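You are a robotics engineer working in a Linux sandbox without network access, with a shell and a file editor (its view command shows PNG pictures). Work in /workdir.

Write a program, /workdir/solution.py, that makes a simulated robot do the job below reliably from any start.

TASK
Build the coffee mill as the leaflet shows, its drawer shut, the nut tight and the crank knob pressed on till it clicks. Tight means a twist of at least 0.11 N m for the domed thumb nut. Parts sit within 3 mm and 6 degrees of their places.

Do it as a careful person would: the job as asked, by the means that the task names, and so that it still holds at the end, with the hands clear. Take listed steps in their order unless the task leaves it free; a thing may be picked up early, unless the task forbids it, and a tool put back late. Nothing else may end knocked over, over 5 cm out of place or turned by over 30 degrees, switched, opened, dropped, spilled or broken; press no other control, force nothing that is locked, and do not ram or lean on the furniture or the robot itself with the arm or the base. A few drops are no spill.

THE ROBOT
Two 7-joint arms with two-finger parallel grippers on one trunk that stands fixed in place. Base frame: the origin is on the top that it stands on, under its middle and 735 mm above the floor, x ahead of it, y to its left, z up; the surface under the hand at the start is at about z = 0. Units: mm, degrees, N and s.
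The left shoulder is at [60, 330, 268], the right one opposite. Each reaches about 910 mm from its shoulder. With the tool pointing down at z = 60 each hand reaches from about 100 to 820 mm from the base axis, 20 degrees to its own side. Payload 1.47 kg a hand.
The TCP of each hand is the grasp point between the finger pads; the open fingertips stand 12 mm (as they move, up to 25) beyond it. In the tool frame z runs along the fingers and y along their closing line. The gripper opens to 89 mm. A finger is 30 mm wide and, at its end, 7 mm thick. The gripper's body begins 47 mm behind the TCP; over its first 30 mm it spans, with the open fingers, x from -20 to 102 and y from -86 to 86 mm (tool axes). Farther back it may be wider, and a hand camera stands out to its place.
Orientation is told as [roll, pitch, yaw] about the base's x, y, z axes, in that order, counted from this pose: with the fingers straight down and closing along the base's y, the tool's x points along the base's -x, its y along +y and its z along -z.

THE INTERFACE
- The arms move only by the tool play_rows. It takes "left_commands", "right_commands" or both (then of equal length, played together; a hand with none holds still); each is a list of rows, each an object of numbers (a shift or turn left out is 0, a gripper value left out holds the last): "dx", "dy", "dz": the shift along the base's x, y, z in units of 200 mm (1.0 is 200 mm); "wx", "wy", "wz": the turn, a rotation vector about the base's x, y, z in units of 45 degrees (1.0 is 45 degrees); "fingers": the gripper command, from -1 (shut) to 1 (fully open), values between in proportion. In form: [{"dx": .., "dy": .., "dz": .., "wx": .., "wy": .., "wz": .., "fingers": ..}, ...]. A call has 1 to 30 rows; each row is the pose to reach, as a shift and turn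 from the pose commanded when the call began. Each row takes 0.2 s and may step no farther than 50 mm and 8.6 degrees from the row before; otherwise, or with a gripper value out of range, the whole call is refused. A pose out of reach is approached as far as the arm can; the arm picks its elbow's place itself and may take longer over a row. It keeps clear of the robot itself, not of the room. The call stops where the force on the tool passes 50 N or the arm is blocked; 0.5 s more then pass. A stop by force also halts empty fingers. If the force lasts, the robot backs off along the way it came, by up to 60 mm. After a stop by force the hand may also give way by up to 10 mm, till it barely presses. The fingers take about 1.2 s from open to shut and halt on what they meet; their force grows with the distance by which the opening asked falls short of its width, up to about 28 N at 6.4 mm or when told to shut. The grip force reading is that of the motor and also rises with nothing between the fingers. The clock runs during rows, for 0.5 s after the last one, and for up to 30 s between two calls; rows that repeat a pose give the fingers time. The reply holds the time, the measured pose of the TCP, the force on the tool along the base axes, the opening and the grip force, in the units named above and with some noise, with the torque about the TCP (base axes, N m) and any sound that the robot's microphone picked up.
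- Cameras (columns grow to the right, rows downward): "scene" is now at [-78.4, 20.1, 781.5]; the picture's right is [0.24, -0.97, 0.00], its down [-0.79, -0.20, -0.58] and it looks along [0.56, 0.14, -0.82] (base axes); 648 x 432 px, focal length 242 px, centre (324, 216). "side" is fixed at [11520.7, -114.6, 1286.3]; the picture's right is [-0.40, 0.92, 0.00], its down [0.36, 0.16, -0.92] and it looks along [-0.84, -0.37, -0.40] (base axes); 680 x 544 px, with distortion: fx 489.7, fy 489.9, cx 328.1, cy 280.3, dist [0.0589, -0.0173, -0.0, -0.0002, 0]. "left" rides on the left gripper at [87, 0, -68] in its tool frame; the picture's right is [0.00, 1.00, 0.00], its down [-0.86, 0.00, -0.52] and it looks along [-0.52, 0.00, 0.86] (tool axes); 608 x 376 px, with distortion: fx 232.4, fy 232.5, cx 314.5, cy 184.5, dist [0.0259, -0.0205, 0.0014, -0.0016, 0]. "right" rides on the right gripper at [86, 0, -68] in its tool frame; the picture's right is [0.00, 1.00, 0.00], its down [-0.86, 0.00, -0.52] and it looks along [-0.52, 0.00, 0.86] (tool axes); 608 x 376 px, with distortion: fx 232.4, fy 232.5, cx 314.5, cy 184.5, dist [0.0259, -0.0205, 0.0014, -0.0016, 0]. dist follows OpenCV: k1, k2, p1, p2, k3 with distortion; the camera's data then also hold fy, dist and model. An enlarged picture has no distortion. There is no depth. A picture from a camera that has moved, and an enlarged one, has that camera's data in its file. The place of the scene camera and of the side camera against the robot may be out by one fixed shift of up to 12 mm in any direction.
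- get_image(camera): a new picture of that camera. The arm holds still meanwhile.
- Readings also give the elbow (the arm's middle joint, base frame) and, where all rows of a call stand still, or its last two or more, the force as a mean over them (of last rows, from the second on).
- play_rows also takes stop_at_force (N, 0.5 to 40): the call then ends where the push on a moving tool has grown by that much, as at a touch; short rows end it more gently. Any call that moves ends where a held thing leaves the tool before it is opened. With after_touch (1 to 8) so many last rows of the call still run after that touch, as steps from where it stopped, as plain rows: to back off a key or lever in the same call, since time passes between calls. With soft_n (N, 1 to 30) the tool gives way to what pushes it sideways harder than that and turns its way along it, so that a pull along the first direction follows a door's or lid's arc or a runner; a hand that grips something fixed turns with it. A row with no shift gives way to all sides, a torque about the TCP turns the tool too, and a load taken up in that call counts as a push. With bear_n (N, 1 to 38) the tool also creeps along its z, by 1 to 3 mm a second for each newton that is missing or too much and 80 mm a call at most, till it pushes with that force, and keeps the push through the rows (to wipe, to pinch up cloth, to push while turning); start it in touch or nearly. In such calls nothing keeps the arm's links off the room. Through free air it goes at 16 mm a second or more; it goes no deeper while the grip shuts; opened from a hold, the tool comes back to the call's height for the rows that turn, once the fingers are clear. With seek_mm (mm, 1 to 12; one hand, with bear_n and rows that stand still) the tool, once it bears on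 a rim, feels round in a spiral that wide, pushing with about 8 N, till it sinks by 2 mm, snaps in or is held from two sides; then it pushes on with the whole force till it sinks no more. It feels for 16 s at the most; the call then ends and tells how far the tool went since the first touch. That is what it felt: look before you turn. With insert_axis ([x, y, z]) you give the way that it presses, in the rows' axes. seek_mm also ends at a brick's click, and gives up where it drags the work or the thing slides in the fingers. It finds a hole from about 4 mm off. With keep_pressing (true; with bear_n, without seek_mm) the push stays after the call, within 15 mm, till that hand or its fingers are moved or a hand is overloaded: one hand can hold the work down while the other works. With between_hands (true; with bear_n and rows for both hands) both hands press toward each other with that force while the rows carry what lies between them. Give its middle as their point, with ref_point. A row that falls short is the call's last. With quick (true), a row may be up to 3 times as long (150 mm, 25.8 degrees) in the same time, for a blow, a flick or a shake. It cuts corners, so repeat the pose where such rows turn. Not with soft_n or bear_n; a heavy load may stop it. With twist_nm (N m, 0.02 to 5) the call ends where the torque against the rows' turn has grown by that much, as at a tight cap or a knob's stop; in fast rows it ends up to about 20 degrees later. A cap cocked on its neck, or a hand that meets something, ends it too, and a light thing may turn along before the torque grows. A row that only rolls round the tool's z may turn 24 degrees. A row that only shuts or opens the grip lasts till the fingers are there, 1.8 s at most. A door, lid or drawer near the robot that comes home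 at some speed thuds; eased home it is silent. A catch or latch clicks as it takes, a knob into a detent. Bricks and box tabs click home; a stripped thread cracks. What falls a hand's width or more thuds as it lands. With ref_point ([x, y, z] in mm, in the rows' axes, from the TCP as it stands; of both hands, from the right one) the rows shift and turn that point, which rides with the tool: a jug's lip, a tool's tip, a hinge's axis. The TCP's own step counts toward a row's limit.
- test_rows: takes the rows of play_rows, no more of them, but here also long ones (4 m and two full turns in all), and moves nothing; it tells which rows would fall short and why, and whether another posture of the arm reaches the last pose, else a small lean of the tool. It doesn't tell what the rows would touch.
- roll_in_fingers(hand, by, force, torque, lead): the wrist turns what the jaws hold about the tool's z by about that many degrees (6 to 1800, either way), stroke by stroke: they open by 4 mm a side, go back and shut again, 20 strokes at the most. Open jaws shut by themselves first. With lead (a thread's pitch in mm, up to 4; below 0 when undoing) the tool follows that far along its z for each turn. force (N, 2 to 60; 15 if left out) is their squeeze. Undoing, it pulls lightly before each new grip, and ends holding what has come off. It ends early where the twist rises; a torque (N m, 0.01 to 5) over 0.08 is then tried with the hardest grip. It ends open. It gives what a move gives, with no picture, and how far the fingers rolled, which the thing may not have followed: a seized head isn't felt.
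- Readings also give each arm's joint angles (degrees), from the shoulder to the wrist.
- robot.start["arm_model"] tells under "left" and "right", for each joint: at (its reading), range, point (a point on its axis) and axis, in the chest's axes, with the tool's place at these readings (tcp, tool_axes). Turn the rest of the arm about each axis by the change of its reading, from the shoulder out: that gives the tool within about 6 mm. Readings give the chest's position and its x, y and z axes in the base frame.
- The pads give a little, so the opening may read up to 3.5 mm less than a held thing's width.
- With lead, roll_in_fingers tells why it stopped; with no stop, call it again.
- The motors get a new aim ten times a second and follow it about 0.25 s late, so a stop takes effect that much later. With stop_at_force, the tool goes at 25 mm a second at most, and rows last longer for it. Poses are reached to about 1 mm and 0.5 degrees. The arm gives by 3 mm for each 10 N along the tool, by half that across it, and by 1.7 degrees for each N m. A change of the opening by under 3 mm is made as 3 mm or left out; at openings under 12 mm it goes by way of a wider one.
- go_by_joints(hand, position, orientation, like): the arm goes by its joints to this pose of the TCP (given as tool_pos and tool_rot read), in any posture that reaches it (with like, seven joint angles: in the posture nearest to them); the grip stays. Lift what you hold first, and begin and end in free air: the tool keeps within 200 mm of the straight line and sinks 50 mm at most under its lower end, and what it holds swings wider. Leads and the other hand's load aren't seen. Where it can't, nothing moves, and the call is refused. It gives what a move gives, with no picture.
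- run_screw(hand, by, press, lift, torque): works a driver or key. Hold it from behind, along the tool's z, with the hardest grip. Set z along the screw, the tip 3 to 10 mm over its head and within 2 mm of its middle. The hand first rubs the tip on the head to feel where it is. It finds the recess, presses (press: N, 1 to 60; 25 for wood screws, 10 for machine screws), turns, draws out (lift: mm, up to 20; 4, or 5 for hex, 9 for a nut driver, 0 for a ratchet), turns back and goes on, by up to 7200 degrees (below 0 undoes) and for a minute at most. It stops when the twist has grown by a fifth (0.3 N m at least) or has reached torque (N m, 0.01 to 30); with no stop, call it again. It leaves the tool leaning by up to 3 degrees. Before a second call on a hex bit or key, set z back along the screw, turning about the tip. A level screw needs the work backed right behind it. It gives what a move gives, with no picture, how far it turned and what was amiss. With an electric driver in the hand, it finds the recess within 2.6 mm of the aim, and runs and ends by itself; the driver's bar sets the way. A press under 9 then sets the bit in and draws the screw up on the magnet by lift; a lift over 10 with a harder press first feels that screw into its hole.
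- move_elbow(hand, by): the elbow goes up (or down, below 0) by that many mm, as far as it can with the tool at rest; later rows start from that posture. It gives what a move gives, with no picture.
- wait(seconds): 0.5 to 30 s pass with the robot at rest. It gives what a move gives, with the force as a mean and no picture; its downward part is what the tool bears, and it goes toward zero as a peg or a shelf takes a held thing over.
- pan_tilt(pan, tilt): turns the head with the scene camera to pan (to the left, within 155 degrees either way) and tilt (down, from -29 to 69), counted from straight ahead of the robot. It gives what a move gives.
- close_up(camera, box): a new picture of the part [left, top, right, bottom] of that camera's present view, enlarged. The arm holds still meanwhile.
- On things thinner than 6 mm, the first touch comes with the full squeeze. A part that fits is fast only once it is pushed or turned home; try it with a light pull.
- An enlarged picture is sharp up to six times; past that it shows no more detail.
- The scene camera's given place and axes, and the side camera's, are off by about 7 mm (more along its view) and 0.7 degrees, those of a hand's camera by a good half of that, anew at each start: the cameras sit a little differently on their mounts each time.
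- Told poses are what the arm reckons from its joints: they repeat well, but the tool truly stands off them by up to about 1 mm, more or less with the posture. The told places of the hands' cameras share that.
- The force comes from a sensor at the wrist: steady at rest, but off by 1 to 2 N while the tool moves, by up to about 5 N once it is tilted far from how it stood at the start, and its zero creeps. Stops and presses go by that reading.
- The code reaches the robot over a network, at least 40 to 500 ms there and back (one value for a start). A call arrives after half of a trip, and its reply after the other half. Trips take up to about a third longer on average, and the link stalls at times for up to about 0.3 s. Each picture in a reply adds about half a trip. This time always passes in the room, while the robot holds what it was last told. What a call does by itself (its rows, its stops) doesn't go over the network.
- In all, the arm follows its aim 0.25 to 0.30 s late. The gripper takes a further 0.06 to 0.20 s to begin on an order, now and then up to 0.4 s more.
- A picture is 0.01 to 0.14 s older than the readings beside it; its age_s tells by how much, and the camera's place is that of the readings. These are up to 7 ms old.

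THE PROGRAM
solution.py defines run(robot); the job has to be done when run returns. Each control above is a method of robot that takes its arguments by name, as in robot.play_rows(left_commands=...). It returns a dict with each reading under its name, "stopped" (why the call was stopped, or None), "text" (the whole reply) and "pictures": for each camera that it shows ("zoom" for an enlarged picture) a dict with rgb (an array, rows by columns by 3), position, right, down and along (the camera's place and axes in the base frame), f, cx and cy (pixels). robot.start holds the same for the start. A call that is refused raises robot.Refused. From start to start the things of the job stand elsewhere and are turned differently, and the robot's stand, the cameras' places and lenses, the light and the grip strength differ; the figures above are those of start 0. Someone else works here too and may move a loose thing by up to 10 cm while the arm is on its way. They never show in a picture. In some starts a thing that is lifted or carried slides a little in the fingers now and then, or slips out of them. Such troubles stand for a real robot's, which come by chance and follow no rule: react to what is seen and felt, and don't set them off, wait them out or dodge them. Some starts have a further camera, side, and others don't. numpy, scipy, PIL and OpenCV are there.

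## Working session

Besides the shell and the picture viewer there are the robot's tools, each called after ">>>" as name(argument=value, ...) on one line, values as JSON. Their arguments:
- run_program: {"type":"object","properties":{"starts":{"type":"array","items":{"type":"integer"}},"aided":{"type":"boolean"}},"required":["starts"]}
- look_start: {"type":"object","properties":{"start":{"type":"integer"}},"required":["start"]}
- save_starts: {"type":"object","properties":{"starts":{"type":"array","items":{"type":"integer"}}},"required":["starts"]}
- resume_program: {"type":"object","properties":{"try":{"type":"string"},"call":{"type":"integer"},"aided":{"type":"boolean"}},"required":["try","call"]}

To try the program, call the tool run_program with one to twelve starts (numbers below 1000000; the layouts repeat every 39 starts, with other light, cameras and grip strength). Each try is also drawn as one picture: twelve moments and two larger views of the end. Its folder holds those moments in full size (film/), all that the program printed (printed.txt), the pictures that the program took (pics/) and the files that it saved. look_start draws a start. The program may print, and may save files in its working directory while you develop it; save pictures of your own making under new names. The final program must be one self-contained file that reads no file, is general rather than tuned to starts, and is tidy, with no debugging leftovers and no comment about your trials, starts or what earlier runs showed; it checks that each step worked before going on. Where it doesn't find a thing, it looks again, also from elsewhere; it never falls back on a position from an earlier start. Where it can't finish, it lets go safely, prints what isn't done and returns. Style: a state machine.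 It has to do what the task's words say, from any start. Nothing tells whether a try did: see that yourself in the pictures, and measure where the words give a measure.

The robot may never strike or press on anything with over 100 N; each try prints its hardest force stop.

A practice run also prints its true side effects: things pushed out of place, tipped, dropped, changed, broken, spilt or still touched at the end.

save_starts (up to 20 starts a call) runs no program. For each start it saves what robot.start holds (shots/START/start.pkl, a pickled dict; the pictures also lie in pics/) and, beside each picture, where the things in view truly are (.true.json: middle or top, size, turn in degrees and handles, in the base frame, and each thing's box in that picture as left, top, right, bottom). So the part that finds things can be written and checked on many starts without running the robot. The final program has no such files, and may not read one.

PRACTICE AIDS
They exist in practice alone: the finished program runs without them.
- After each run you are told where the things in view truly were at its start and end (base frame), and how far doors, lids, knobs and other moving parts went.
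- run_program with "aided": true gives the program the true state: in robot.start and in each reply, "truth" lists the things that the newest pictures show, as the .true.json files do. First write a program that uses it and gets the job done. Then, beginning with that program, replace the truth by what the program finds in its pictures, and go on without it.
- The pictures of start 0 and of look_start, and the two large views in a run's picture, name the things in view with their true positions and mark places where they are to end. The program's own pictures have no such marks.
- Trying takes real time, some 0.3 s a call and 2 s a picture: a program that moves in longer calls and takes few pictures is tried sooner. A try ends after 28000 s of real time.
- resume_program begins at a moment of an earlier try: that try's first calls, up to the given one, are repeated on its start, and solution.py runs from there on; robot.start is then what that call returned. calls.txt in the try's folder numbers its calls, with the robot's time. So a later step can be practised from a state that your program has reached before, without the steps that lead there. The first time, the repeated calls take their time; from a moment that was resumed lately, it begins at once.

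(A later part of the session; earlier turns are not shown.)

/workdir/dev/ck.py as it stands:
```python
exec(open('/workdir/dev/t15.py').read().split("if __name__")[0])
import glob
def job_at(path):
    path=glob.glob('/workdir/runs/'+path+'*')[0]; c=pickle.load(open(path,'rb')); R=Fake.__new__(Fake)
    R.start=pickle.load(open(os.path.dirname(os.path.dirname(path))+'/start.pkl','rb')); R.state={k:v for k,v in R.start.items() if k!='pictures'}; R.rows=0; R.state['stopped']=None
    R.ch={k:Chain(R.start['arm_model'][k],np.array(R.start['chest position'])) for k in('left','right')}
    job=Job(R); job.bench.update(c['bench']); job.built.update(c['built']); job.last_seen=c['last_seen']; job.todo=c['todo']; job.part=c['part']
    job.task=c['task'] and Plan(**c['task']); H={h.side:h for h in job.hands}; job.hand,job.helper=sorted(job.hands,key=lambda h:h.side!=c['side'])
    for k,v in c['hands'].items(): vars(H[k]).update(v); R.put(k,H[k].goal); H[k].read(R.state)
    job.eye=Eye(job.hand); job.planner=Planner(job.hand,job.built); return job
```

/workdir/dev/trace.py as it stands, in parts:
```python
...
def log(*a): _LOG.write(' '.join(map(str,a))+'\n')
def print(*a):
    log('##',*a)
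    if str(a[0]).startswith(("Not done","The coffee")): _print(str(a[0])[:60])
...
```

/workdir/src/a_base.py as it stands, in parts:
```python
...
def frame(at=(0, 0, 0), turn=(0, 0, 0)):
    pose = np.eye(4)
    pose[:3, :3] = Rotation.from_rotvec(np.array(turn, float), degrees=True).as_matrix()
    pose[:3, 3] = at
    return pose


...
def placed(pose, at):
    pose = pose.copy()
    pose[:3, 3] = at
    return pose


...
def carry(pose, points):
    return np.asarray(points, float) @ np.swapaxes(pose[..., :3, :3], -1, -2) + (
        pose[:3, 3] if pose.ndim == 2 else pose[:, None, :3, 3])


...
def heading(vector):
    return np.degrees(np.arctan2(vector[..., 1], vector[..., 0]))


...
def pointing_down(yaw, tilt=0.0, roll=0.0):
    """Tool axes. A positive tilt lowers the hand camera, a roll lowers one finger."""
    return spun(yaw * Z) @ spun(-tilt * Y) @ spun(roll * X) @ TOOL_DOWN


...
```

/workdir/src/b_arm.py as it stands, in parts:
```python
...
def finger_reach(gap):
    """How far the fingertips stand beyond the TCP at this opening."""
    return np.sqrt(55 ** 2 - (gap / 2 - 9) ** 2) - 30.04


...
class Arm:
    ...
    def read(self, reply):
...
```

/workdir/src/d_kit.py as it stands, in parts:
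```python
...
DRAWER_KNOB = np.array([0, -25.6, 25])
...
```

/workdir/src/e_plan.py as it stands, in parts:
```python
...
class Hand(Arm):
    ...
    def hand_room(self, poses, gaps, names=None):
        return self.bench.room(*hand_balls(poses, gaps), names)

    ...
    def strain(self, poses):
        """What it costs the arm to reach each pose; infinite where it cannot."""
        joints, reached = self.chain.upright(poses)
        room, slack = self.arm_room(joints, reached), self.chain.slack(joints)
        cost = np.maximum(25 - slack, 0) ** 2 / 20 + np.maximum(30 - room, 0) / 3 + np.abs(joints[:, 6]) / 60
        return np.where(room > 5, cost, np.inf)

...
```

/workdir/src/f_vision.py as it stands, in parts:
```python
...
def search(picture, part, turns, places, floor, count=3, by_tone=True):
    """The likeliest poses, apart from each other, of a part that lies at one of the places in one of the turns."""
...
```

```bash
cd /workdir && sed -n '556,620p' runs/043_start76/log.txt | cut -c1-200; echo; grep -n 'SHUT' -A9 runs/043_start76/log.txt | head -60 | cut -c1-200
```

```text
SHUT knob call 550 t1235 real 2539 cpu 357
    551 r go_b t1242 [546.0 -254.8 194.7] [-0 -20 90] F [0.0 -1.5 0.3] g 40.0 
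  P119 case case 0.93 [544.9 -151.9 9.0] y0.2 t0.0  | err [-0.1 0.8 0.0] true y0.0 t0 0.6s
  P120 seated drawer 0.89 [544.8 -205.7 20.0] y0.3 t1.2  | err [-0.3 -0.0 0.1] true y0.0 t0 0.6s
    556 r play1 t1248 [545.1 -254.7 194.6] [-0 -20 90] F [0.1 -0.9 0.4] g 0.0 
    557 r go_b t1249 [545.4 -256.5 122.9] [0 -0 90] F [-0.4 -1.0 0.2] g 0.0 
    558 r play1 t1250 [545.3 -256.4 123.1] [0 -0 90] F [-0.4 -1.0 0.3] g 0.0 
    559 r play14f t1254 [545.2 -256.6 57.7] [0 -0 90] F [-0.2 -1.1 -0.2] g 0.0 
    560 r play3f t1255 [545.4 -249.7 57.8] [0 -1 90] F [-0.4 -1.6 -0.5] g 0.0 TOUCH
    561 r play1 t1256 [545.6 -261.0 57.9] [0 -0 90] F [0.0 -0.8 -0.2] g 0.0 
    562 r play1 t1258 [545.6 -261.2 57.9] [0 -0 90] F [-0.1 -0.7 -0.3] g 40.0 
    563 r play3 t1259 [545.1 -261.2 123.1] [0 0 90] F [-0.4 -0.8 0.1] g 40.0 
SHUT knob call 563 t1259 real 2565 cpu 359
    564 r go_b t1261 [545.2 -253.7 194.6] [0 -20 90] F [0.0 -0.6 0.0] g 40.0 
  P121 case case 0.91 [544.9 -152.0 9.0] y0.2 t0.0  | err [-0.1 0.7 0.0] true y0.0 t0 0.6s
  P122 seated drawer 0.87 [544.9 -205.8 20.1] y0.3 t1.2  | err [-0.2 -0.1 0.2] true y0.0 t0 0.6s
    569 r play1 t1266 [545.3 -253.7 194.3] [0 -20 90] F [0.0 -0.9 -0.4] g 0.0 
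    570 r go_b t1268 [545.7 -256.2 123.3] [0 -0 90] F [-0.2 -1.0 -0.3] g 0.0 
    571 r play1 t1269 [545.8 -256.4 123.4] [0 -0 90] F [-0.2 -1.0 -0.3] g 0.0 
    572 r play14f t1272 [545.3 -256.6 57.8] [0 -0 90] F [-0.2 -1.0 0.2] g 0.0 
    573 r play3f t1274 [545.5 -249.8 57.9] [0 -0 90] F [-0.2 -2.4 -0.1] g 0.0 TOUCH
    574 r play1 t1275 [545.3 -261.2 57.9] [0 -0 90] F [0.1 -1.1 -0.1] g 0.0 
    575 r play1 t1276 [545.3 -261.5 57.9] [0 -0 90] F [0.0 -1.1 -0.1] g 40.0 
    576 r play3 t1277 [545.0 -261.4 122.8] [0 -0 90] F [-0.4 -1.1 -0.1] g 40.0 
SHUT knob call 576 t1277 real 2587 cpu 361
    577 r go_b t1279 [545.6 -254.2 194.4] [0 -20 90] F [-0.2 -1.0 0.0] g 40.0 
  P123 case case 0.93 [545.2 -152.0 9.0] y0.2 t0.0  | err [0.2 0.7 0.0] true y0.0 t0 0.6s
  P124 seated drawer 0.82 [545.1 -205.9 20.2] y0.1 t1.5  | err [0.0 -0.1 0.0] true y0.0 t0 0.6s
    582 r play1 t1285 [545.6 -254.2 194.2] [0 -20 90] F [-0.2 -1.0 0.1] g 0.0 
    583 r go_b t1286 [544.9 -256.3 122.6] [0 -0 90] F [-0.1 -1.0 -0.4] g 0.0 
    584 r play1 t1287 [544.9 -256.1 123.0] [-0 -0 90] F [-0.3 -1.0 -0.2] g 0.0 
    585 r play14f t1291 [545.4 -256.4 57.9] [-0 -0 90] F [-0.1 -0.7 -0.1] g 0.0 
    586 r play3f t1292 [545.7 -249.9 57.6] [-0 -0 90] F [-0.1 -2.3 -0.1] g 0.0 TOUCH
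    587 r play1 t1293 [545.5 -261.2 57.8] [-0 0 90] F [-0.2 -1.0 0.0] g 0.0 
    588 r play1 t1294 [545.4 -262.3 57.9] [-0 0 90] F [-0.1 -0.8 -0.3] g 40.0 
    589 r play3 t1296 [545.1 -262.0 123.4] [-0 0 90] F [-0.4 -1.0 -0.4] g 40.0 
SHUT knob call 589 t1296 real 2610 cpu 363
    590 r go_b t1298 [545.1 -253.6 194.8] [-0 -20 90] F [-0.8 -0.9 -0.2] g 40.0 
  P125 case case 0.91 [544.9 -152.0 9.0] y0.2 t0.0  | err [-0.1 0.8 0.0] true y0.0 t0 0.6s
  P126 seated drawer 0.84 [544.8 -205.8 20.0] y0.3 t1.3  | err [-0.3 -0.0 0.0] true y0.0 t0 0.7s
## Done: see that the drawer is still shut
CHOOSE knob call 594 t1298 real 2617 cpu 364
FINISH knob call 594 t1298 real 2617 cpu 364
    595 r go_b t1304 [359.8 -440.7 417.4] [-0 -0 160] F [-0.5 -1.1 0.1] g 40.0 
## The coffee mill is built.
END t1304 real 2620 cpu 365

100:SHUT drawer call 112 t230 real 660 cpu 129
101-    113 r play1 t235 [544.8 -254.3 194.6] [0 -20 90] F [-0.1 -0.3 -0.2] g 69.3 
102-  P32 case case 0.97 [544.9 -152.1 9.0] y0.1 t0.0  | err [-0.1 0.7 0.0] true y0.0 t0 0.6s
103-  P33 seated drawer 0.73 [545.3 -275.0 15.0] y-0.1 t5.1  | err [0.0 -1.1 1.7] true y0.0 t5 0.6s
104-    118 r play1 t241 [544.9 -254.5 194.6] [0 -20 90] F [-0.2 -0.4 -0.2] g 0.0 
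105-    119 r go_b t242 [545.4 -325.7 122.9] [0 -0 90] F [0.0 -0.5 0.0] g 0.0 
106-    120 r play1 t243 [545.2 -325.6 123.2] [0 0 90] F [-0.1 -0.9 -0.2] g 0.0 
107-    121 r play14f t247 [545.0 -325.7 58.4] [0 -0 90] F [-0.6 -0.3 0.2] g 0.0 
108-    122 r play18f t248 [544.6 -317.2 57.7] [0 0 90] F [0.0 -0.6 -0.3] g 0.0 TOUCH
109-    123 r play1 t249 [544.7 -329.7 57.7] [0 -0 90] F [0.0 -0.7 -0.1] g 0.0 
--
112:SHUT drawer call 125 t252 real 683 cpu 131
113-    126 r go_b t254 [544.7 -253.6 195.1] [-0 -20 90] F [0.0 -0.4 -0.1] g 40.0 
114-  P34 case case 0.95 [544.9 -151.9 9.0] y0.1 t0.0  | err [-0.1 0.9 0.0] true y0.0 t0 0.6s
115-  P35 seated drawer 0.75 [545.4 -271.4 16.5] y0.0 t4.2  | err [0.1 -1.1 1.7] true y0.0 t4 0.7s
116-    131 r play1 t260 [544.6 -254.1 194.6] [-0 -20 90] F [0.0 -0.7 -0.4] g 0.0 
117-    132 r go_b t261 [545.4 -322.4 123.0] [-0 -0 90] F [-0.3 -0.1 -0.1] g 0.0 
118-    133 r play1 t262 [545.1 -321.9 123.0] [-0 0 90] F [-0.5 -0.1 0.1] g 0.0 
119-    134 r play14f t266 [545.3 -322.1 57.6] [-0 -0 90] F [-0.3 -0.7 -0.2] g 0.0 
120-    135 r play17f t270 [545.4 -256.0 58.5] [-0 0 90] F [0.1 -0.9 0.1] g 0.0 
121-    136 r play11f t273 [545.4 -245.7 58.4] [-0 0 90] F [-0.3 -1.5 -0.2] g 0.0 TOUCH
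--
125:SHUT drawer call 139 t276 real 716 cpu 133
126-    140 r go_b t278 [543.8 -257.9 194.6] [1 -15 89] F [-0.2 -0.6 0.1] g 40.0 
127-    141 r play1 t279 [545.0 -254.5 194.4] [-0 -20 90] F [-0.4 -0.4 -0.2] g 40.0 
128-  P36 case case 0.95 [544.8 -151.9 9.0] y0.1 t0.0  | err [-0.2 0.9 0.0] true y0.0 t0 0.6s
129-  P37 seated drawer 0.75 [544.9 -205.1 18.9] y0.1 t0.3  | err [-0.3 -0.0 -0.1] true y0.0 t0 0.7s
130-## Done: shut the drawer
131-CHOOSE drawer call 145 t279 real 728 cpu 134
132-PLAN drawer call 145 t279 real 728 cpu 134
133-  plan lid aside tilt -60>-60 lift 0.0 w 26.2 46.2 [] at [885 -101 49] to [480 -288 49]
134-PICK lid call 145 t279 real 805 cpu 160
--
556:SHUT knob call 550 t1235 real 2539 cpu 357
557-    551 r go_b t1242 [546.0 -254.8 194.7] [-0 -20 90] F [0.0 -1.5 0.3] g 40.0 
558-  P119 case case 0.93 [544.9 -151.9 9.0] y0.2 t0.0  | err [-0.1 0.8 0.0] true y0.0 t0 0.6s
559-  P120 seated drawer 0.89 [544.8 -205.7 20.0] y0.3 t1.2  | err [-0.3 -0.0 0.1] true y0.0 t0 0.6s
560-    556 r play1 t1248 [545.1 -254.7 194.6] [-0 -20 90] F [0.1 -0.9 0.4] g 0.0 
561-    557 r go_b t1249 [545.4 -256.5 122.9] [0 -0 90] F [-0.4 -1.0 0.2] g 0.0 
562-    558 r play1 t1250 [545.3 -256.4 123.1] [0 -0 90] F [-0.4 -1.0 0.3] g 0.0 
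563-    559 r play14f t1254 [545.2 -256.6 57.7] [0 -0 90] F [-0.2 -1.1 -0.2] g 0.0 
564-    560 r play3f t1255 [545.4 -249.7 57.8] [0 -1 90] F [-0.4 -1.6 -0.5] g 0.0 TOUCH
565-    561 r play1 t1256 [545.6 -261.0 57.9] [0 -0 90] F [0.0 -0.8 -0.2] g 0.0 
--
568:SHUT knob call 563 t1259 real 2565 cpu 359
569-    564 r go_b t1261 [545.2 -253.7 194.6] [0 -20 90] F [0.0 -0.6 0.0] g 40.0 
570-  P121 case case 0.91 [544.9 -152.0 9.0] y0.2 t0.0  | err [-0.1 0.7 0.0] true y0.0 t0 0.6s
571-  P122 seated drawer 0.87 [544.9 -205.8 20.1] y0.3 t1.2  | err [-0.2 -0.1 0.2] true y0.0 t0 0.6s
572-    569 r play1 t1266 [545.3 -253.7 194.3] [0 -20 90] F [0.0 -0.9 -0.4] g 0.0 
573-    570 r go_b t1268 [545.7 -256.2 123.3] [0 -0 90] F [-0.2 -1.0 -0.3] g 0.0 
574-    571 r play1 t1269 [545.8 -256.4 123.4] [0 -0 90] F [-0.2 -1.0 -0.3] g 0.0 
575-    572 r play14f t1272 [545.3 -256.6 57.8] [0 -0 90] F [-0.2 -1.0 0.2] g 0.0 
576-    573 r play3f t1274 [545.5 -249.8 57.9] [0 -0 90] F [-0.2 -2.4 -0.1] g 0.0 TOUCH
577-    574 r play1 t1275 [545.3 -261.2 57.9] [0 -0 90] F [0.1 -1.1 -0.1] g 0.0 
--
580:SHUT knob call 576 t1277 real 2587 cpu 361
581-    577 r go_b t1279 [545.6 -254.2 194.4] [0 -20 90] F [-0.2 -1.0 0.0] g 40.0 
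582-  P123 case case 0.93 [545.2 -152.0 9.0] y0.2 t0.0  | err [0.2 0.7 0.0] true y0.0 t0 0.6s
583-  P124 seated drawer 0.82 [545.1 -205.9 20.2] y0.1 t1.5  | err [0.0 -0.1 0.0] true y0.0 t0 0.6s
584-    582 r play1 t1285 [545.6 -254.2 194.2] [0 -20 90] F [-0.2 -1.0 0.1] g 0.0 
```

View /workdir/runs/043_start76/film.png

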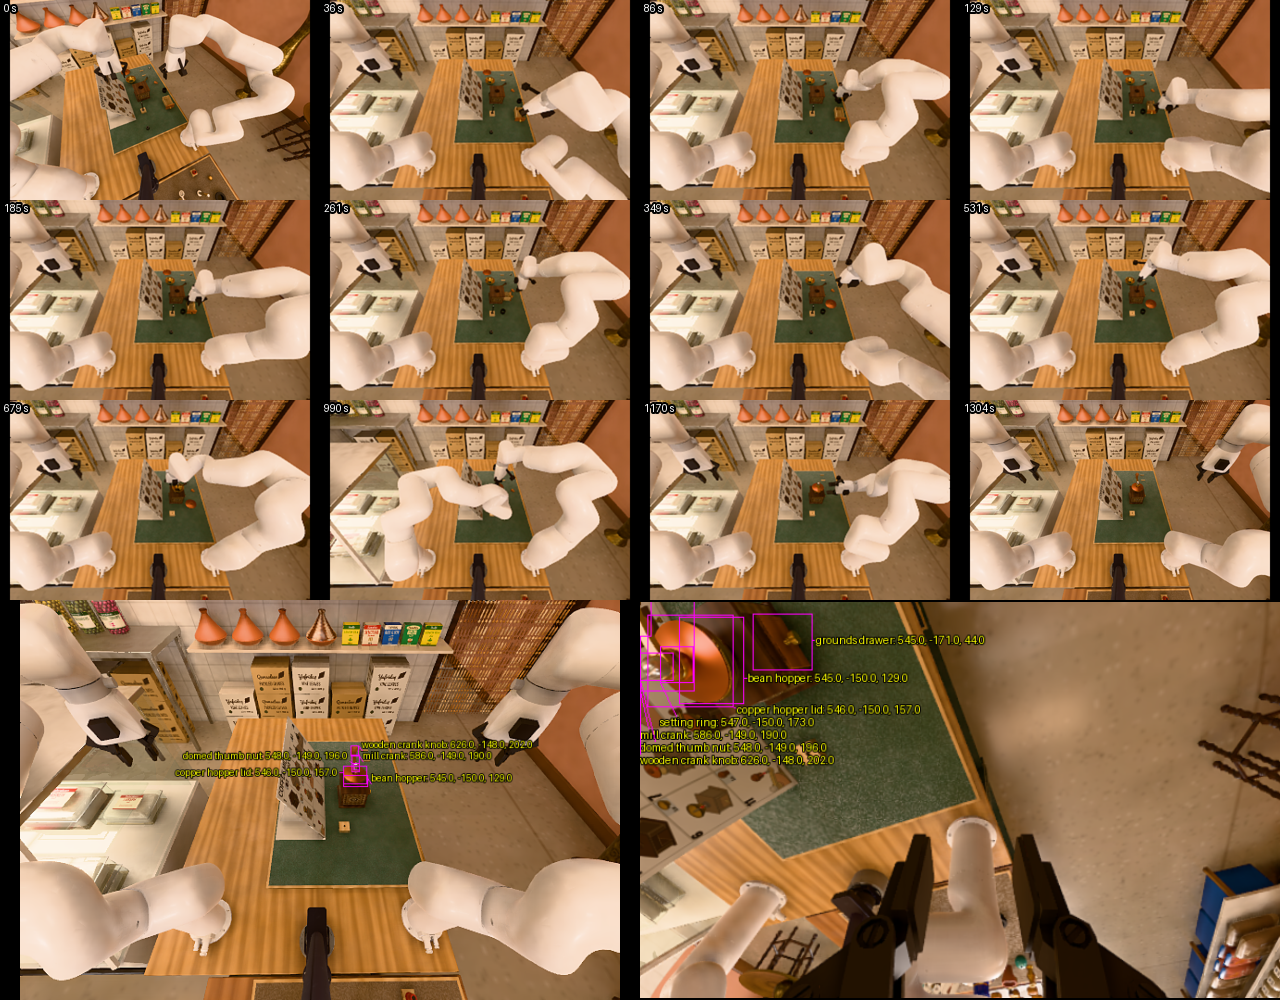

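```bash
cd /workdir && cat src/c_shapes.py | sed -n '95,140p'; cat > /tmp/t.py <<'EOF'
exec(open('/workdir/dev/ck.py').read())
job=job_at('043_start76/c/0563_SHUT'); hand=job.hand
home=job.home('drawer'); out=-home[:3,1]
for tilt in (0,10,15,20):
    end=placed(pointing_down(heading(out)+180,tilt),carry(home,DRAWER_KNOB)-10*Z)@frame((15,0,-finger_reach(0)))
    print(tilt,end[:3,3].round(1),{n:round(float(hand.hand_room(end[None],0,[n])[0]),1) for n in ('case','hopper','lid','crank','knob','board')},hand.strain(end[None]))
EOF
python3 /tmp/t.py; python3 - <<'EOF'
import re,glob
import numpy as np
for f in sorted(glob.glob('/workdir/runs/04[0-3]*/log.txt')):
    L=open(f).read().split('\n'); o=[]
    for i,l in enumerate(L):
        if l.startswith('## Done: shut the drawer') or l.startswith('## Done: see that'):
            c=[x for x in L[i-3:i] if ' case case' in x][-1]; d=L[i-1]
            p=[np.array(re.search(r'\[(.*?)\]',x)[1].split(),float) for x in (c,d)]
            o.append('%.1f'%(abs(p[1][1]-p[0][1])-52))
    print(f.split('/')[-2][-7:],*o,sum(l.startswith('SHUT') for l in L),end=' | ')
EOF
```

```text
        shown = shown[~self.hides(eye, self.points[shown])]
        return self.points[shown], self.runs[shown]

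    def sketch(self, eye):
        """A thinned outline, remembered for about this direction of view."""
        direction = tuple(np.round(6 * unit(eye - self.middle)))
        if direction not in self.sketches:
            points, runs = self.outline(self.middle + 400 * unit(np.array(direction)))
            every = np.linspace(0, len(points) - 1, min(len(points), 70)).astype(int)
            self.sketches[direction] = points[every], runs[every]
        return self.sketches[direction]


FINGER_BALLS = np.array(
    [(x, 3.5, -back, 3.5) for x in (-11.5, -5.75, 0, 5.75, 11.5) for back in (3.5, 10, 18, 27, 35)]
    + [(x, 8, -back, 6) for x in (-2, 2) for back in (17, 27, 38)]
    + [(0, out, -back, 10) for out, back in ((9, 46), (23, 55), (39, 62))])
BODY_BALLS = np.array(
    [(x, y, -61, 14) for x in (-13, 0, 13) for y in (-29, -7, 7, 29)]
    + [(x, side * y, -92, radius) for x, y, radius in ((0, 14, 33), (-44, 12, 24)) for side in (-1, 1)]
    + [(0, 0, -125, 44), (0, 0, -165, 48), (45, 0, -101, 10), (62, 0, -91, 10), (92, 0, -76, 23)])


def hand_balls(poses, gaps):
    """The centres and radii of balls that fill the gripper and its camera, at each pose and opening."""
    gaps = np.broadcast_to(gaps, len(poses))[:, None, None]
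    finger = FINGER_BALLS[:, :3] + gaps / 2 * Y + finger_reach(gaps) * Z
    body = np.broadcast_to(BODY_BALLS[:, :3], (len(poses), len(BODY_BALLS), 3))
    radii = np.r_[FINGER_BALLS[:, 3], FINGER_BALLS[:, 3], BODY_BALLS[:, 3]]
    return carry(poses, np.hstack([finger, finger * (1, -1, 1), body])), radii


def fingertips(gap, grow=0.0):
    """The solids of the two fingertips, as the camera sees them."""
    sizes = ((14.7, 0, 2.1, 2.3), (15.6, 2.1, 7.1, 2.55), (7.3, 7.1, 14.1, 11.4))
    return [Block((-half - grow, half + grow), (gap / 2 + inner - grow / 2, gap / 2 + outer + grow),
                  (finger_reach(gap) - 39, finger_reach(gap) - short + grow), spun(turn * Z))
            for half, inner, outer, short in sizes for turn in (0, 180)]


def gripper_screen(gap):
    links = [Block((-12, 12), (min(gap / 2, gap / 4 + 7), gap / 2 + 50), (-46, finger_reach(gap) - 39), side) for side in over(Z, 0, 180)]
    return Shape(*fingertips(gap, 0.8), *links, Block((-20, 20), (-80, 80), (-110, -46)), spacing=100)
0 [ 545.3 -244.5   60. ] {'case': 11.8, 'hopper': -21.2, 'lid': -19.0, 'crank': 21.8, 'knob': 45.0, 'board': 26.8} [inf]
10 [ 545.3 -248.5   57. ] {'case': 24.4, 'hopper': -0.8, 'lid': 1.3, 'crank': 38.6, 'knob': 45.0, 'board': 22.1} [9.11]
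15 [ 545.3 -250.3   55.3] {'case': 29.2, 'hopper': 9.4, 'lid': 11.6, 'crank': 45.0, 'knob': 45.0, 'board': 19.8} [6.4]
20 [ 545.3 -251.9   53.4] {'case': 31.2, 'hopper': 19.6, 'lid': 21.9, 'crank': 45.0, 'knob': 45.0, 'board': 17.5} [4.16]
start46 1.4 1.5 3 | start50 1.1 1.5 3 | start51 0.8 0.6 5 | start52 0.9 0.1 3 | start54 1.6 1.1 3 | start55 1.1 1.1 7 | start56 0.9 1.6 4 | start57 0.6 4 | start59 1.0 2 | start60 0 | start61 1.6 1.0 3 | start62 0.9 4 | tart135 0 | tart174 0 | start57 0 | start96 0 | start57 0.6 4 | start59 1.2 1.7 9 | start60 0.5 2 | start62 1.0 0.9 4 | start63 1.2 0.9 3 | start64 1.0 2 | start65 1.2 0.8 3 | start67 1.2 1.3 5 | start68 1.5 1.1 3 | start69 1.2 0.9 4 | start70 0.8 0.2 4 | start71 1.5 3 | start60 0.5 0.7 3 | start63 0.8 0.6 3 | start71 1.6 1.3 3 | start72 1.5 1.8 4 | start73 1.6 1.3 6 | start74 0.8 0.5 3 | start75 1.2 0.6 3 | start76 1.2 1.8 7 | start77 1.6 1.3 5 | start78 1.7 1.1 6 | start79 1.2 1.4 3 | start80 0.8 0.5 4 | 
```

```bash
cd /workdir && grep -n 'plan drawer' -A75 runs/043_start80/log.txt | cut -c1-190 | grep -v 'play5 \|play1 ' | head -90
```

```text
45:  plan drawer final tilt -0>-0 lift 69 w 59 79 [] at [391 -335 53] to [545 -303 65]
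46-PICK drawer call 54 t116 real 384 cpu 55
48-    56 r play3 t128 [412.2 -246.8 158.0] [-4 -8 68] F [-0.5 -0.3 0.1] g 78.7 
49-    57 r go_b t131 [390.8 -334.6 117.9] [-0 -0 178] F [0.0 0.1 0.2] g 78.7 
50-  P15 loose drawer 0.75 [368.6 -334.0 9.1] y-91.7 t0.2  | err [-0.2 0.9 -0.1] true y-92.0 t0 0.6s
52-    61 r play13f t138 [389.1 -334.7 53.2] [-0 -0 178] F [-0.3 0.0 0.1] g 78.7 
55-    64 r play5f t144 [389.3 -334.5 73.1] [-0 -0 178] F [-0.1 0.1 -0.6] g 58.9 
56-ALIGN drawer call 64 t144 real 405 cpu 56
57-    65 r go_b t146 [441.4 -326.6 152.6] [-0 -0 -168] F [0.3 0.2 -0.3] g 58.9 
58-    66 r go_b t147 [490.8 -315.5 184.9] [-0 0 -154] F [0.1 0.0 -0.5] g 58.9 
59-    67 r go_b t150 [662.7 -246.6 184.0] [0 0 -90] F [-0.1 0.0 -0.3] g 58.9 
60-  P16 load drawer 0.63 [663.7 -267.7 140.1] y-0.0 t0.2 moved [-0.2 0.6 0.8] [-0.0 0.0 -0.1] | err [0.6 0.5 -1.1] true y0.0 t0 1.7s
61-  P17 case case 0.90 [544.2 -202.8 9.0] y0.2 t0.0  | err [-0.8 -0.0 0.0] true y0.0 t0 0.5s
62-    72 r go_b t158 [544.9 -347.7 165.9] [-0 0 -90] F [-0.1 0.0 -0.5] g 58.9 
63-    73 r go_b t160 [543.9 -348.9 66.0] [-0 0 -90] F [-0.1 -0.1 -0.4] g 58.9 
64-INSERT drawer call 73 t160 real 434 cpu 60
65-    74 r play4f t162 [543.7 -331.8 65.4] [-0 0 -90] F [0.2 -0.2 -0.4] g 58.9 
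67-    76 r play15f t165 [544.3 -326.5 66.0] [-0 -0 -90] F [0.0 -1.0 -0.5] g 58.9 TOUCH
70-    79 r play13f t170 [543.9 -329.2 66.4] [-0 0 -90] F [-0.2 -0.3 -0.5] g 58.9 TOUCH
73-    82 r play14f t174 [544.0 -326.2 65.2] [-0 -0 -90] F [-0.1 -0.9 -0.4] g 58.9 TOUCH
76-    85 r play13f t179 [544.4 -326.3 65.6] [-0 -0 -90] F [-0.2 -1.2 -0.5] g 58.9 TOUCH
79-    88 r play13f t183 [543.1 -329.2 65.4] [-0 0 -90] F [0.0 -0.4 -0.3] g 58.9 TOUCH
82-    91 r play14f t187 [543.9 -328.4 67.4] [-0 0 -90] F [-0.1 -0.1 -0.5] g 58.9 TOUCH
85-    94 r play14f t192 [543.8 -328.8 64.1] [-0 0 -90] F [-0.3 -0.7 -0.2] g 58.9 TOUCH
88-    97 r play14f t197 [544.7 -325.5 66.8] [-0 -0 -90] F [0.2 -0.7 -0.1] g 58.9 TOUCH
91-    100 r play12f t201 [543.5 -326.2 64.9] [0 0 -90] F [0.3 -0.8 0.3] g 58.9 TOUCH
94-    103 r play13f t206 [542.9 -328.3 66.8] [0 0 -90] F [-0.2 -0.4 -0.3] g 58.9 TOUCH
97-    106 r play14f t210 [544.9 -326.3 64.6] [0 -0 -90] F [-0.3 -1.6 -0.2] g 58.9 TOUCH
100-    109 r play13f t214 [543.6 -328.1 69.0] [0 0 -90] F [-0.2 0.0 -0.5] g 58.9 TOUCH
103-    112 r play14f t219 [543.6 -328.0 62.3] [0 0 -90] F [-0.1 -0.7 -0.4] g 58.9 TOUCH
106-    115 r play14f t224 [545.4 -328.6 65.6] [0 0 -90] F [-0.1 -0.9 -0.1] g 58.9 TOUCH
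109-    118 r play14f t228 [542.0 -327.8 65.6] [0 -0 -90] F [-0.1 -0.6 -0.1] g 58.9 TOUCH
112-    121 r play14f t233 [544.9 -325.5 68.4] [0 0 -90] F [-0.3 -1.2 -0.6] g 58.9 TOUCH
115-    124 r play12f t237 [542.7 -327.8 68.2] [0 0 -90] F [-0.4 -0.2 -0.4] g 58.9 TOUCH
117-## INSERT: the drawer caught 94 mm before its place
118-RECOVER drawer call 125 t238 real 532 cpu 60
120-ALIGN drawer call 126 t239 real 534 cpu 60
```

```bash
cd /workdir && sed -n '120,260p' runs/043_start80/log.txt | cut -c1-170 | grep -v 'play5 \|play1 ' | head -70; grep -n 'plan drawer' -A110 runs/043_start60/log.txt | cut -c1-170 | grep -v 'play5 \|play1 ' | sed -n '8,60p'
```

```text
ALIGN drawer call 126 t239 real 534 cpu 60
    127 r go_b t241 [544.2 -349.1 166.1] [0 0 -90] F [-0.5 0.1 -0.3] g 58.9 
    128 r go_b t242 [624.4 -294.3 186.2] [0 0 -90] F [-0.4 0.2 -0.1] g 58.9 
    129 r go_b t244 [661.7 -246.3 185.6] [0 0 -90] F [-0.3 -0.1 -0.7] g 58.9 
  P18 load drawer 0.49 [663.3 -267.5 140.9] y0.2 t0.1 moved [-0.2 1.0 0.1] [-0.0 -0.1 -0.0] | err [1.2 -0.4 3.6] true y0.0 t4 2.0s
  P19 case case 0.90 [544.2 -201.6 9.0] y-0.3 t0.0  | err [-0.8 0.1 0.0] true y0.0 t0 0.5s
    134 r go_b t252 [542.9 -346.7 165.8] [-0 0 -90] F [-0.2 0.0 -0.5] g 58.9 
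    135 r go_b t255 [542.3 -347.6 65.4] [-0 0 -90] F [-0.2 0.0 -0.4] g 58.9 
INSERT drawer call 135 t255 real 562 cpu 64
    136 r play4f t256 [542.0 -331.6 65.7] [-0 0 -90] F [-0.2 0.1 -0.5] g 58.9 
    138 r play15f t260 [542.0 -328.1 65.6] [-0 0 -90] F [-0.1 -0.7 -0.2] g 58.9 TOUCH
    141 r play14f t264 [542.3 -328.1 66.6] [-0 0 -90] F [0.0 -0.8 -0.4] g 58.9 TOUCH
    144 r play14f t269 [542.2 -327.9 64.5] [-0 0 -90] F [-0.2 -0.7 -0.2] g 58.9 TOUCH
    147 r play14f t273 [543.2 -325.4 66.1] [-0 0 -90] F [-0.1 -1.0 -0.4] g 58.9 TOUCH
    150 r play13f t278 [541.5 -327.8 65.6] [-0 0 -90] F [-0.4 0.2 -0.5] g 58.9 TOUCH
    153 r play14f t282 [541.9 -327.8 67.6] [-0 0 -90] F [-0.2 -0.7 -0.1] g 58.9 TOUCH
    156 r play14f t287 [542.3 -327.5 63.5] [-0 0 -90] F [-0.4 -0.6 -0.2] g 58.9 TOUCH
    159 r play14f t291 [542.8 -324.9 67.0] [-0 -0 -90] F [-0.3 -1.4 -0.3] g 58.9 TOUCH
    162 r play13f t296 [541.7 -325.2 65.1] [0 -0 -91] F [1.8 -0.4 -0.5] g 58.9 TOUCH
    165 r play13f t300 [541.0 -324.9 67.1] [0 -0 -91] F [0.4 -0.7 0.2] g 58.9 TOUCH
    168 r play13f t305 [542.7 -325.0 64.4] [0 -0 -90] F [-0.3 -1.1 -0.4] g 58.9 TOUCH
    171 r play13f t309 [541.6 -324.7 68.7] [0 -0 -90] F [-0.1 -1.2 -0.1] g 58.9 TOUCH
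    174 r play13f t314 [541.7 -327.3 62.3] [0 -0 -90] F [-0.1 -0.5 -0.3] g 58.9 TOUCH
    177 r play14f t318 [543.4 -327.7 65.6] [0 -0 -90] F [0.1 -1.1 -0.2] g 58.9 TOUCH
    180 r play14f t323 [539.7 -327.1 65.7] [0 -0 -90] F [0.0 -0.7 -0.5] g 58.9 TOUCH
    183 r play14f t327 [542.6 -326.8 67.8] [0 -0 -90] F [-0.4 -0.2 -0.6] g 58.9 TOUCH
    186 r play14f t332 [540.6 -327.1 68.1] [0 -0 -90] F [-0.2 -1.1 -0.3] g 58.9 TOUCH
## INSERT: the drawer caught 95 mm before its place
RECOVER drawer call 187 t333 real 658 cpu 64
ALIGN drawer call 188 t334 real 660 cpu 64
    189 r go_b t336 [542.4 -348.0 166.0] [0 -0 -90] F [-0.1 -0.1 -0.6] g 58.9 
    190 r go_b t338 [622.0 -294.0 185.7] [0 -0 -90] F [-0.4 -0.2 -0.4] g 58.9 
    191 r go_b t339 [660.5 -246.3 185.7] [0 -0 -90] F [-0.6 -0.1 -0.8] g 58.9 
  P20 load drawer 0.56 [660.3 -269.5 139.5] y-0.3 t3.8 moved [0.0 -1.7 3.1] [-0.0 -3.5 0.0] | err [-0.5 0.3 -0.1] true y0.0 t4 2.0s
  P21 case case 0.89 [543.4 -201.3 9.0] y-0.7 t0.0  | err [-0.5 -0.5 0.0] true y-1.0 t0 0.6s
    196 r go_b t347 [563.7 -336.0 185.7] [0 3 -90] F [-0.6 0.0 -0.3] g 58.9 
    197 r play2 t349 [542.2 -348.2 168.5] [-0 3 -91] F [-0.3 -0.3 -0.5] g 58.9 
    198 r go_b t351 [542.3 -348.6 68.9] [-0 3 -91] F [-0.8 -0.3 -0.6] g 58.9 
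INSERT drawer call 198 t351 real 697 cpu 68
    199 r play4f t352 [541.9 -331.8 69.0] [-0 3 -91] F [-0.5 -0.4 -0.6] g 58.9 
    201 r play15f t358 [542.8 -302.0 68.4] [-0 3 -91] F [-0.4 -0.5 -0.6] g 58.9 
    203 r play3 t361 [542.5 -306.5 133.8] [-0 3 -91] F [-0.4 -0.3 0.0] g 79.2 
CHECK drawer call 203 t361 real 706 cpu 68
    204 r go_b t363 [542.6 -307.5 195.2] [-4 5 -127] F [-0.5 -0.5 0.2] g 79.2 
    205 r go_b t367 [543.1 -303.7 194.9] [-0 -20 90] F [-0.9 -0.5 0.1] g 79.2 
  P22 case case 0.98 [543.9 -200.6 9.0] y-0.8 t0.0  | err [-0.1 0.2 0.0] true y-1.0 t0 0.6s
  P23 seated drawer 0.83 [542.8 -321.9 14.4] y-0.7 t5.1  | err [-0.0 -0.0 1.1] true y-1.0 t5 0.6s
## Done: put in the drawer
CHOOSE drawer call 209 t367 real 721 cpu 70
SHUT drawer call 209 t367 real 721 cpu 70
  P24 case case 0.98 [543.9 -200.4 9.0] y-0.8 t0.0  | err [-0.1 0.3 0.0] true y-1.0 t0 0.5s
  P25 seated drawer 0.85 [542.8 -321.8 14.4] y-0.8 t5.1  | err [-0.0 0.1 1.0] true y-1.0 t5 0.5s
    216 r go_b t380 [542.1 -372.2 122.6] [0 -0 89] F [-0.8 -0.5 0.4] g 0.0 
    218 r play14f t385 [541.8 -372.2 57.7] [0 -0 89] F [-0.7 -0.2 0.2] g 0.0 
    219 r play17f t387 [541.8 -364.1 58.0] [0 -0 89] F [-0.5 -0.1 0.2] g 0.0 TOUCH
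    222 r play3 t391 [541.8 -376.6 123.5] [0 0 89] F [-0.3 -0.2 -0.1] g 40.0 
SHUT drawer call 222 t391 real 745 cpu 72
    223 r go_b t392 [543.6 -302.6 194.4] [-0 -20 90] F [-1.1 -0.2 0.1] g 40.0 
  P26 case case 0.97 [543.7 -200.3 9.0] y-0.8 t0.0  | err [-0.3 0.5 0.0] true y-1.0 t0 0.5s
  P27 seated drawer 0.81 [542.6 -318.1 15.8] y-0.8 t4.2  | err [-0.1 0.2 1.0] true y-1.0 t4 0.5s
    229 r go_b t400 [541.9 -368.7 122.9] [0 0 89] F [-0.7 -0.3 0.3] g 0.0 
    231 r play14f t404 [541.8 -368.4 58.0] [0 0 89] F [-0.8 -0.2 0.4] g 0.0 
    232 r play16f t408 [542.6 -304.4 58.2] [0 0 89] F [-0.4 -0.5 0.3] g 0.0 
    233 r play10f t411 [542.7 -293.6 57.9] [0 0 89] F [-0.5 -1.1 0.1] g 0.0 TOUCH
    236 r play3 t415 [542.3 -305.6 122.7] [0 0 89] F [-0.5 -0.2 -0.1] g 40.0 
SHUT drawer call 236 t415 real 778 cpu 73
    237 r go_b t417 [541.2 -305.7 194.6] [1 -14 89] F [-0.9 -0.1 -0.1] g 40.0 
  P28 case case 0.98 [543.8 -200.3 9.0] y-0.7 t0.0  | err [-0.2 0.4 0.0] true y-1.0 t0 0.6s
  P29 seated drawer 0.90 [543.5 -253.1 20.1] y-0.7 t1.1  | err [-0.0 0.5 0.2] true y-1.0 t0 0.6s
## Done: shut the drawer
56-    66 l go_b t148 [712.4 238.4 152.4] [-0 0 -161] F [-0.2 0.4 -0.4] g 58.8 
57-    67 l play2 t149 [694.7 228.3 172.6] [-0 0 -155] F [0.0 0.5 -0.2] g 58.8 
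58-    68 l go_b t152 [429.5 187.0 184.7] [-0 0 -90] F [-0.3 0.0 -0.6] g 58.8 
59-  P18 load drawer 0.66 [430.4 207.9 140.7] y179.7 t0.1 moved [-0.1 0.8 -0.3] [0.0 -0.0 0.5] | err [1.3 0.8 0.5] true y-180.0 t0 1.6s
60-  P19 case case 0.81 [556.6 153.5 9.0] y-179.9 t0.0  | err [1.6 0.8 0.0] true y180.0 t0 0.5s
61-    73 l go_b t158 [541.4 278.7 184.2] [-0 0 -89] F [-0.4 0.6 -0.3] g 58.8 
62-    74 l play2 t159 [555.2 299.3 165.0] [-0 0 -89] F [-0.3 0.0 -0.2] g 58.8 
63-    75 l go_b t161 [555.9 299.0 64.8] [-0 0 -89] F [-0.2 0.2 -0.4] g 58.8 
64-INSERT drawer call 75 t161 real 481 cpu 81
65-    76 l play4f t163 [555.6 283.3 64.7] [-0 0 -89] F [-0.5 0.3 -0.5] g 58.8 
67-    78 l play25f t166 [555.6 280.6 64.5] [0 0 -89] F [0.1 1.2 -0.3] g 58.8 TOUCH
70-    81 l play25f t170 [555.2 280.4 65.4] [-0 0 -89] F [-0.5 0.8 0.1] g 58.8 TOUCH
73-    84 l play25f t174 [555.6 278.9 64.1] [-0 0 -90] F [-0.5 1.3 -0.5] g 58.8 TOUCH
76-    87 l play24f t177 [556.5 280.6 64.6] [-0 0 -89] F [-0.3 1.2 -0.2] g 58.8 TOUCH
79-    90 l play25f t181 [554.5 280.9 64.7] [-0 0 -90] F [-0.2 1.1 -0.2] g 58.8 TOUCH
82-    93 l play25f t185 [555.3 278.5 66.4] [-0 0 -90] F [-0.2 1.4 -0.9] g 58.8 TOUCH
85-    96 l play24f t189 [555.9 278.6 63.3] [-0 0 -90] F [-0.4 1.4 -0.3] g 58.8 TOUCH
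88-    99 l play24f t193 [556.7 280.3 66.3] [-0 0 -90] F [0.1 1.2 -0.1] g 58.8 TOUCH
91-    102 l play25f t197 [554.5 280.7 63.5] [-0 0 -90] F [0.0 0.9 -0.5] g 58.8 TOUCH
94-    105 l play25f t201 [554.5 280.3 65.7] [-0 0 -90] F [-0.2 0.1 -0.5] g 58.8 TOUCH
97-    108 l play25f t205 [557.0 280.1 63.4] [-0 0 -90] F [-0.1 1.1 0.0] g 58.8 TOUCH
100-    111 l play25f t209 [555.4 279.5 67.7] [-0 0 -89] F [-0.3 0.2 -0.6] g 58.8 TOUCH
103-    114 l play24f t213 [555.4 278.4 61.3] [-0 -0 -89] F [-0.1 1.2 -0.4] g 58.8 TOUCH
106-    117 l play24f t217 [557.5 279.6 64.4] [-0 -0 -89] F [-0.1 0.8 -0.1] g 58.8 TOUCH
109-    120 l play25f t221 [553.8 280.0 64.4] [-0 -0 -89] F [-0.4 0.8 -0.2] g 58.8 TOUCH
112-    123 l play25f t225 [556.6 279.1 67.2] [-0 0 -89] F [0.0 0.4 -0.2] g 58.8 TOUCH
115-    126 l play24f t229 [554.1 279.9 66.9] [-0 0 -89] F [-0.3 0.5 -0.3] g 58.8 TOUCH
117-## INSERT: the drawer caught 95 mm before its place
118-RECOVER drawer call 127 t229 real 564 cpu 82
120-ALIGN drawer call 128 t230 real 565 cpu 82
121-    129 l go_b t232 [555.7 299.6 145.2] [0 0 -89] F [0.0 0.4 -0.2] g 58.8 
123-    131 l go_b t234 [510.8 240.6 185.3] [0 0 -89] F [-0.2 -0.1 -0.1] g 58.8 
124-    132 l go_b t236 [430.9 185.4 183.9] [-0 0 -89] F [-0.1 0.1 -0.3] g 58.8 
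125-  P20 load drawer 0.56 [431.4 207.8 138.7] y-179.9 t3.2 moved [0.3 0.0 2.8] [0.0 3.2 -0.0] | err [1.6 1.3 0.5] true y-179.0 t3 1.8s
126-  P21 case case 0.81 [556.4 152.2 9.0] y-179.9 t0.0  | err [1.4 0.4 0.0] true y-180.0 t0 0.6s
127-    137 l go_b t243 [541.3 276.7 184.3] [-0 -3 -90] F [0.2 0.1 -0.4] g 58.8 
128-    138 l play2 t244 [554.9 299.3 167.8] [-0 -3 -90] F [0.3 0.0 -0.7] g 58.8 
129-    139 l go_b t246 [555.7 299.7 68.1] [0 -3 -90] F [-0.1 0.2 -0.3] g 58.8 
130-INSERT drawer call 139 t246 real 592 cpu 85
131-    140 l play4f t247 [555.7 282.8 67.9] [0 -3 -90] F [-0.1 0.1 -0.5] g 58.8 
133-    142 l play25f t254 [555.5 231.8 68.1] [0 -3 -90] F [-0.2 0.2 -0.4] g 58.8 
135-    144 l play3 t257 [555.4 235.9 131.9] [0 -3 -90] F [0.1 0.2 0.1] g 79.2 
136-CHECK drawer call 144 t257 real 604 cpu 85
138-    146 l play2 t259 [556.2 254.2 194.9] [-0 -20 -90] F [-0.2 0.2 0.1] g 79.2 
139-  P22 case case 0.97 [556.1 152.9 9.0] y-179.9 t0.0  | err [1.1 1.2 0.0] true y-180.0 t0 0.6s
140-  P23 seated drawer 0.84 [555.4 251.5 16.9] y-179.7 t2.6  | err [0.8 1.4 0.1] true y-180.0 t2 0.7s
141-## Done: put in the drawer
142-CHOOSE drawer call 150 t259 real 613 cpu 87
143-SHUT drawer call 150 t259 real 613 cpu 87
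145-  P24 case case 0.97 [556.4 153.2 9.0] y-179.9 t0.0  | err [1.4 1.5 0.0] true y-180.0 t0 0.6s
146-  P25 seated drawer 0.85 [555.7 251.8 16.7] y-179.7 t2.4  | err [1.0 1.6 -0.1] true y-180.0 t2 0.7s
148-    157 l go_b t270 [556.5 302.8 123.4] [-0 0 -90] F [-0.2 -0.2 -0.1] g 0.0 
150-    159 l play14f t275 [555.4 302.8 57.9] [-0 0 -90] F [-0.1 -0.1 0.2] g 0.0 
```

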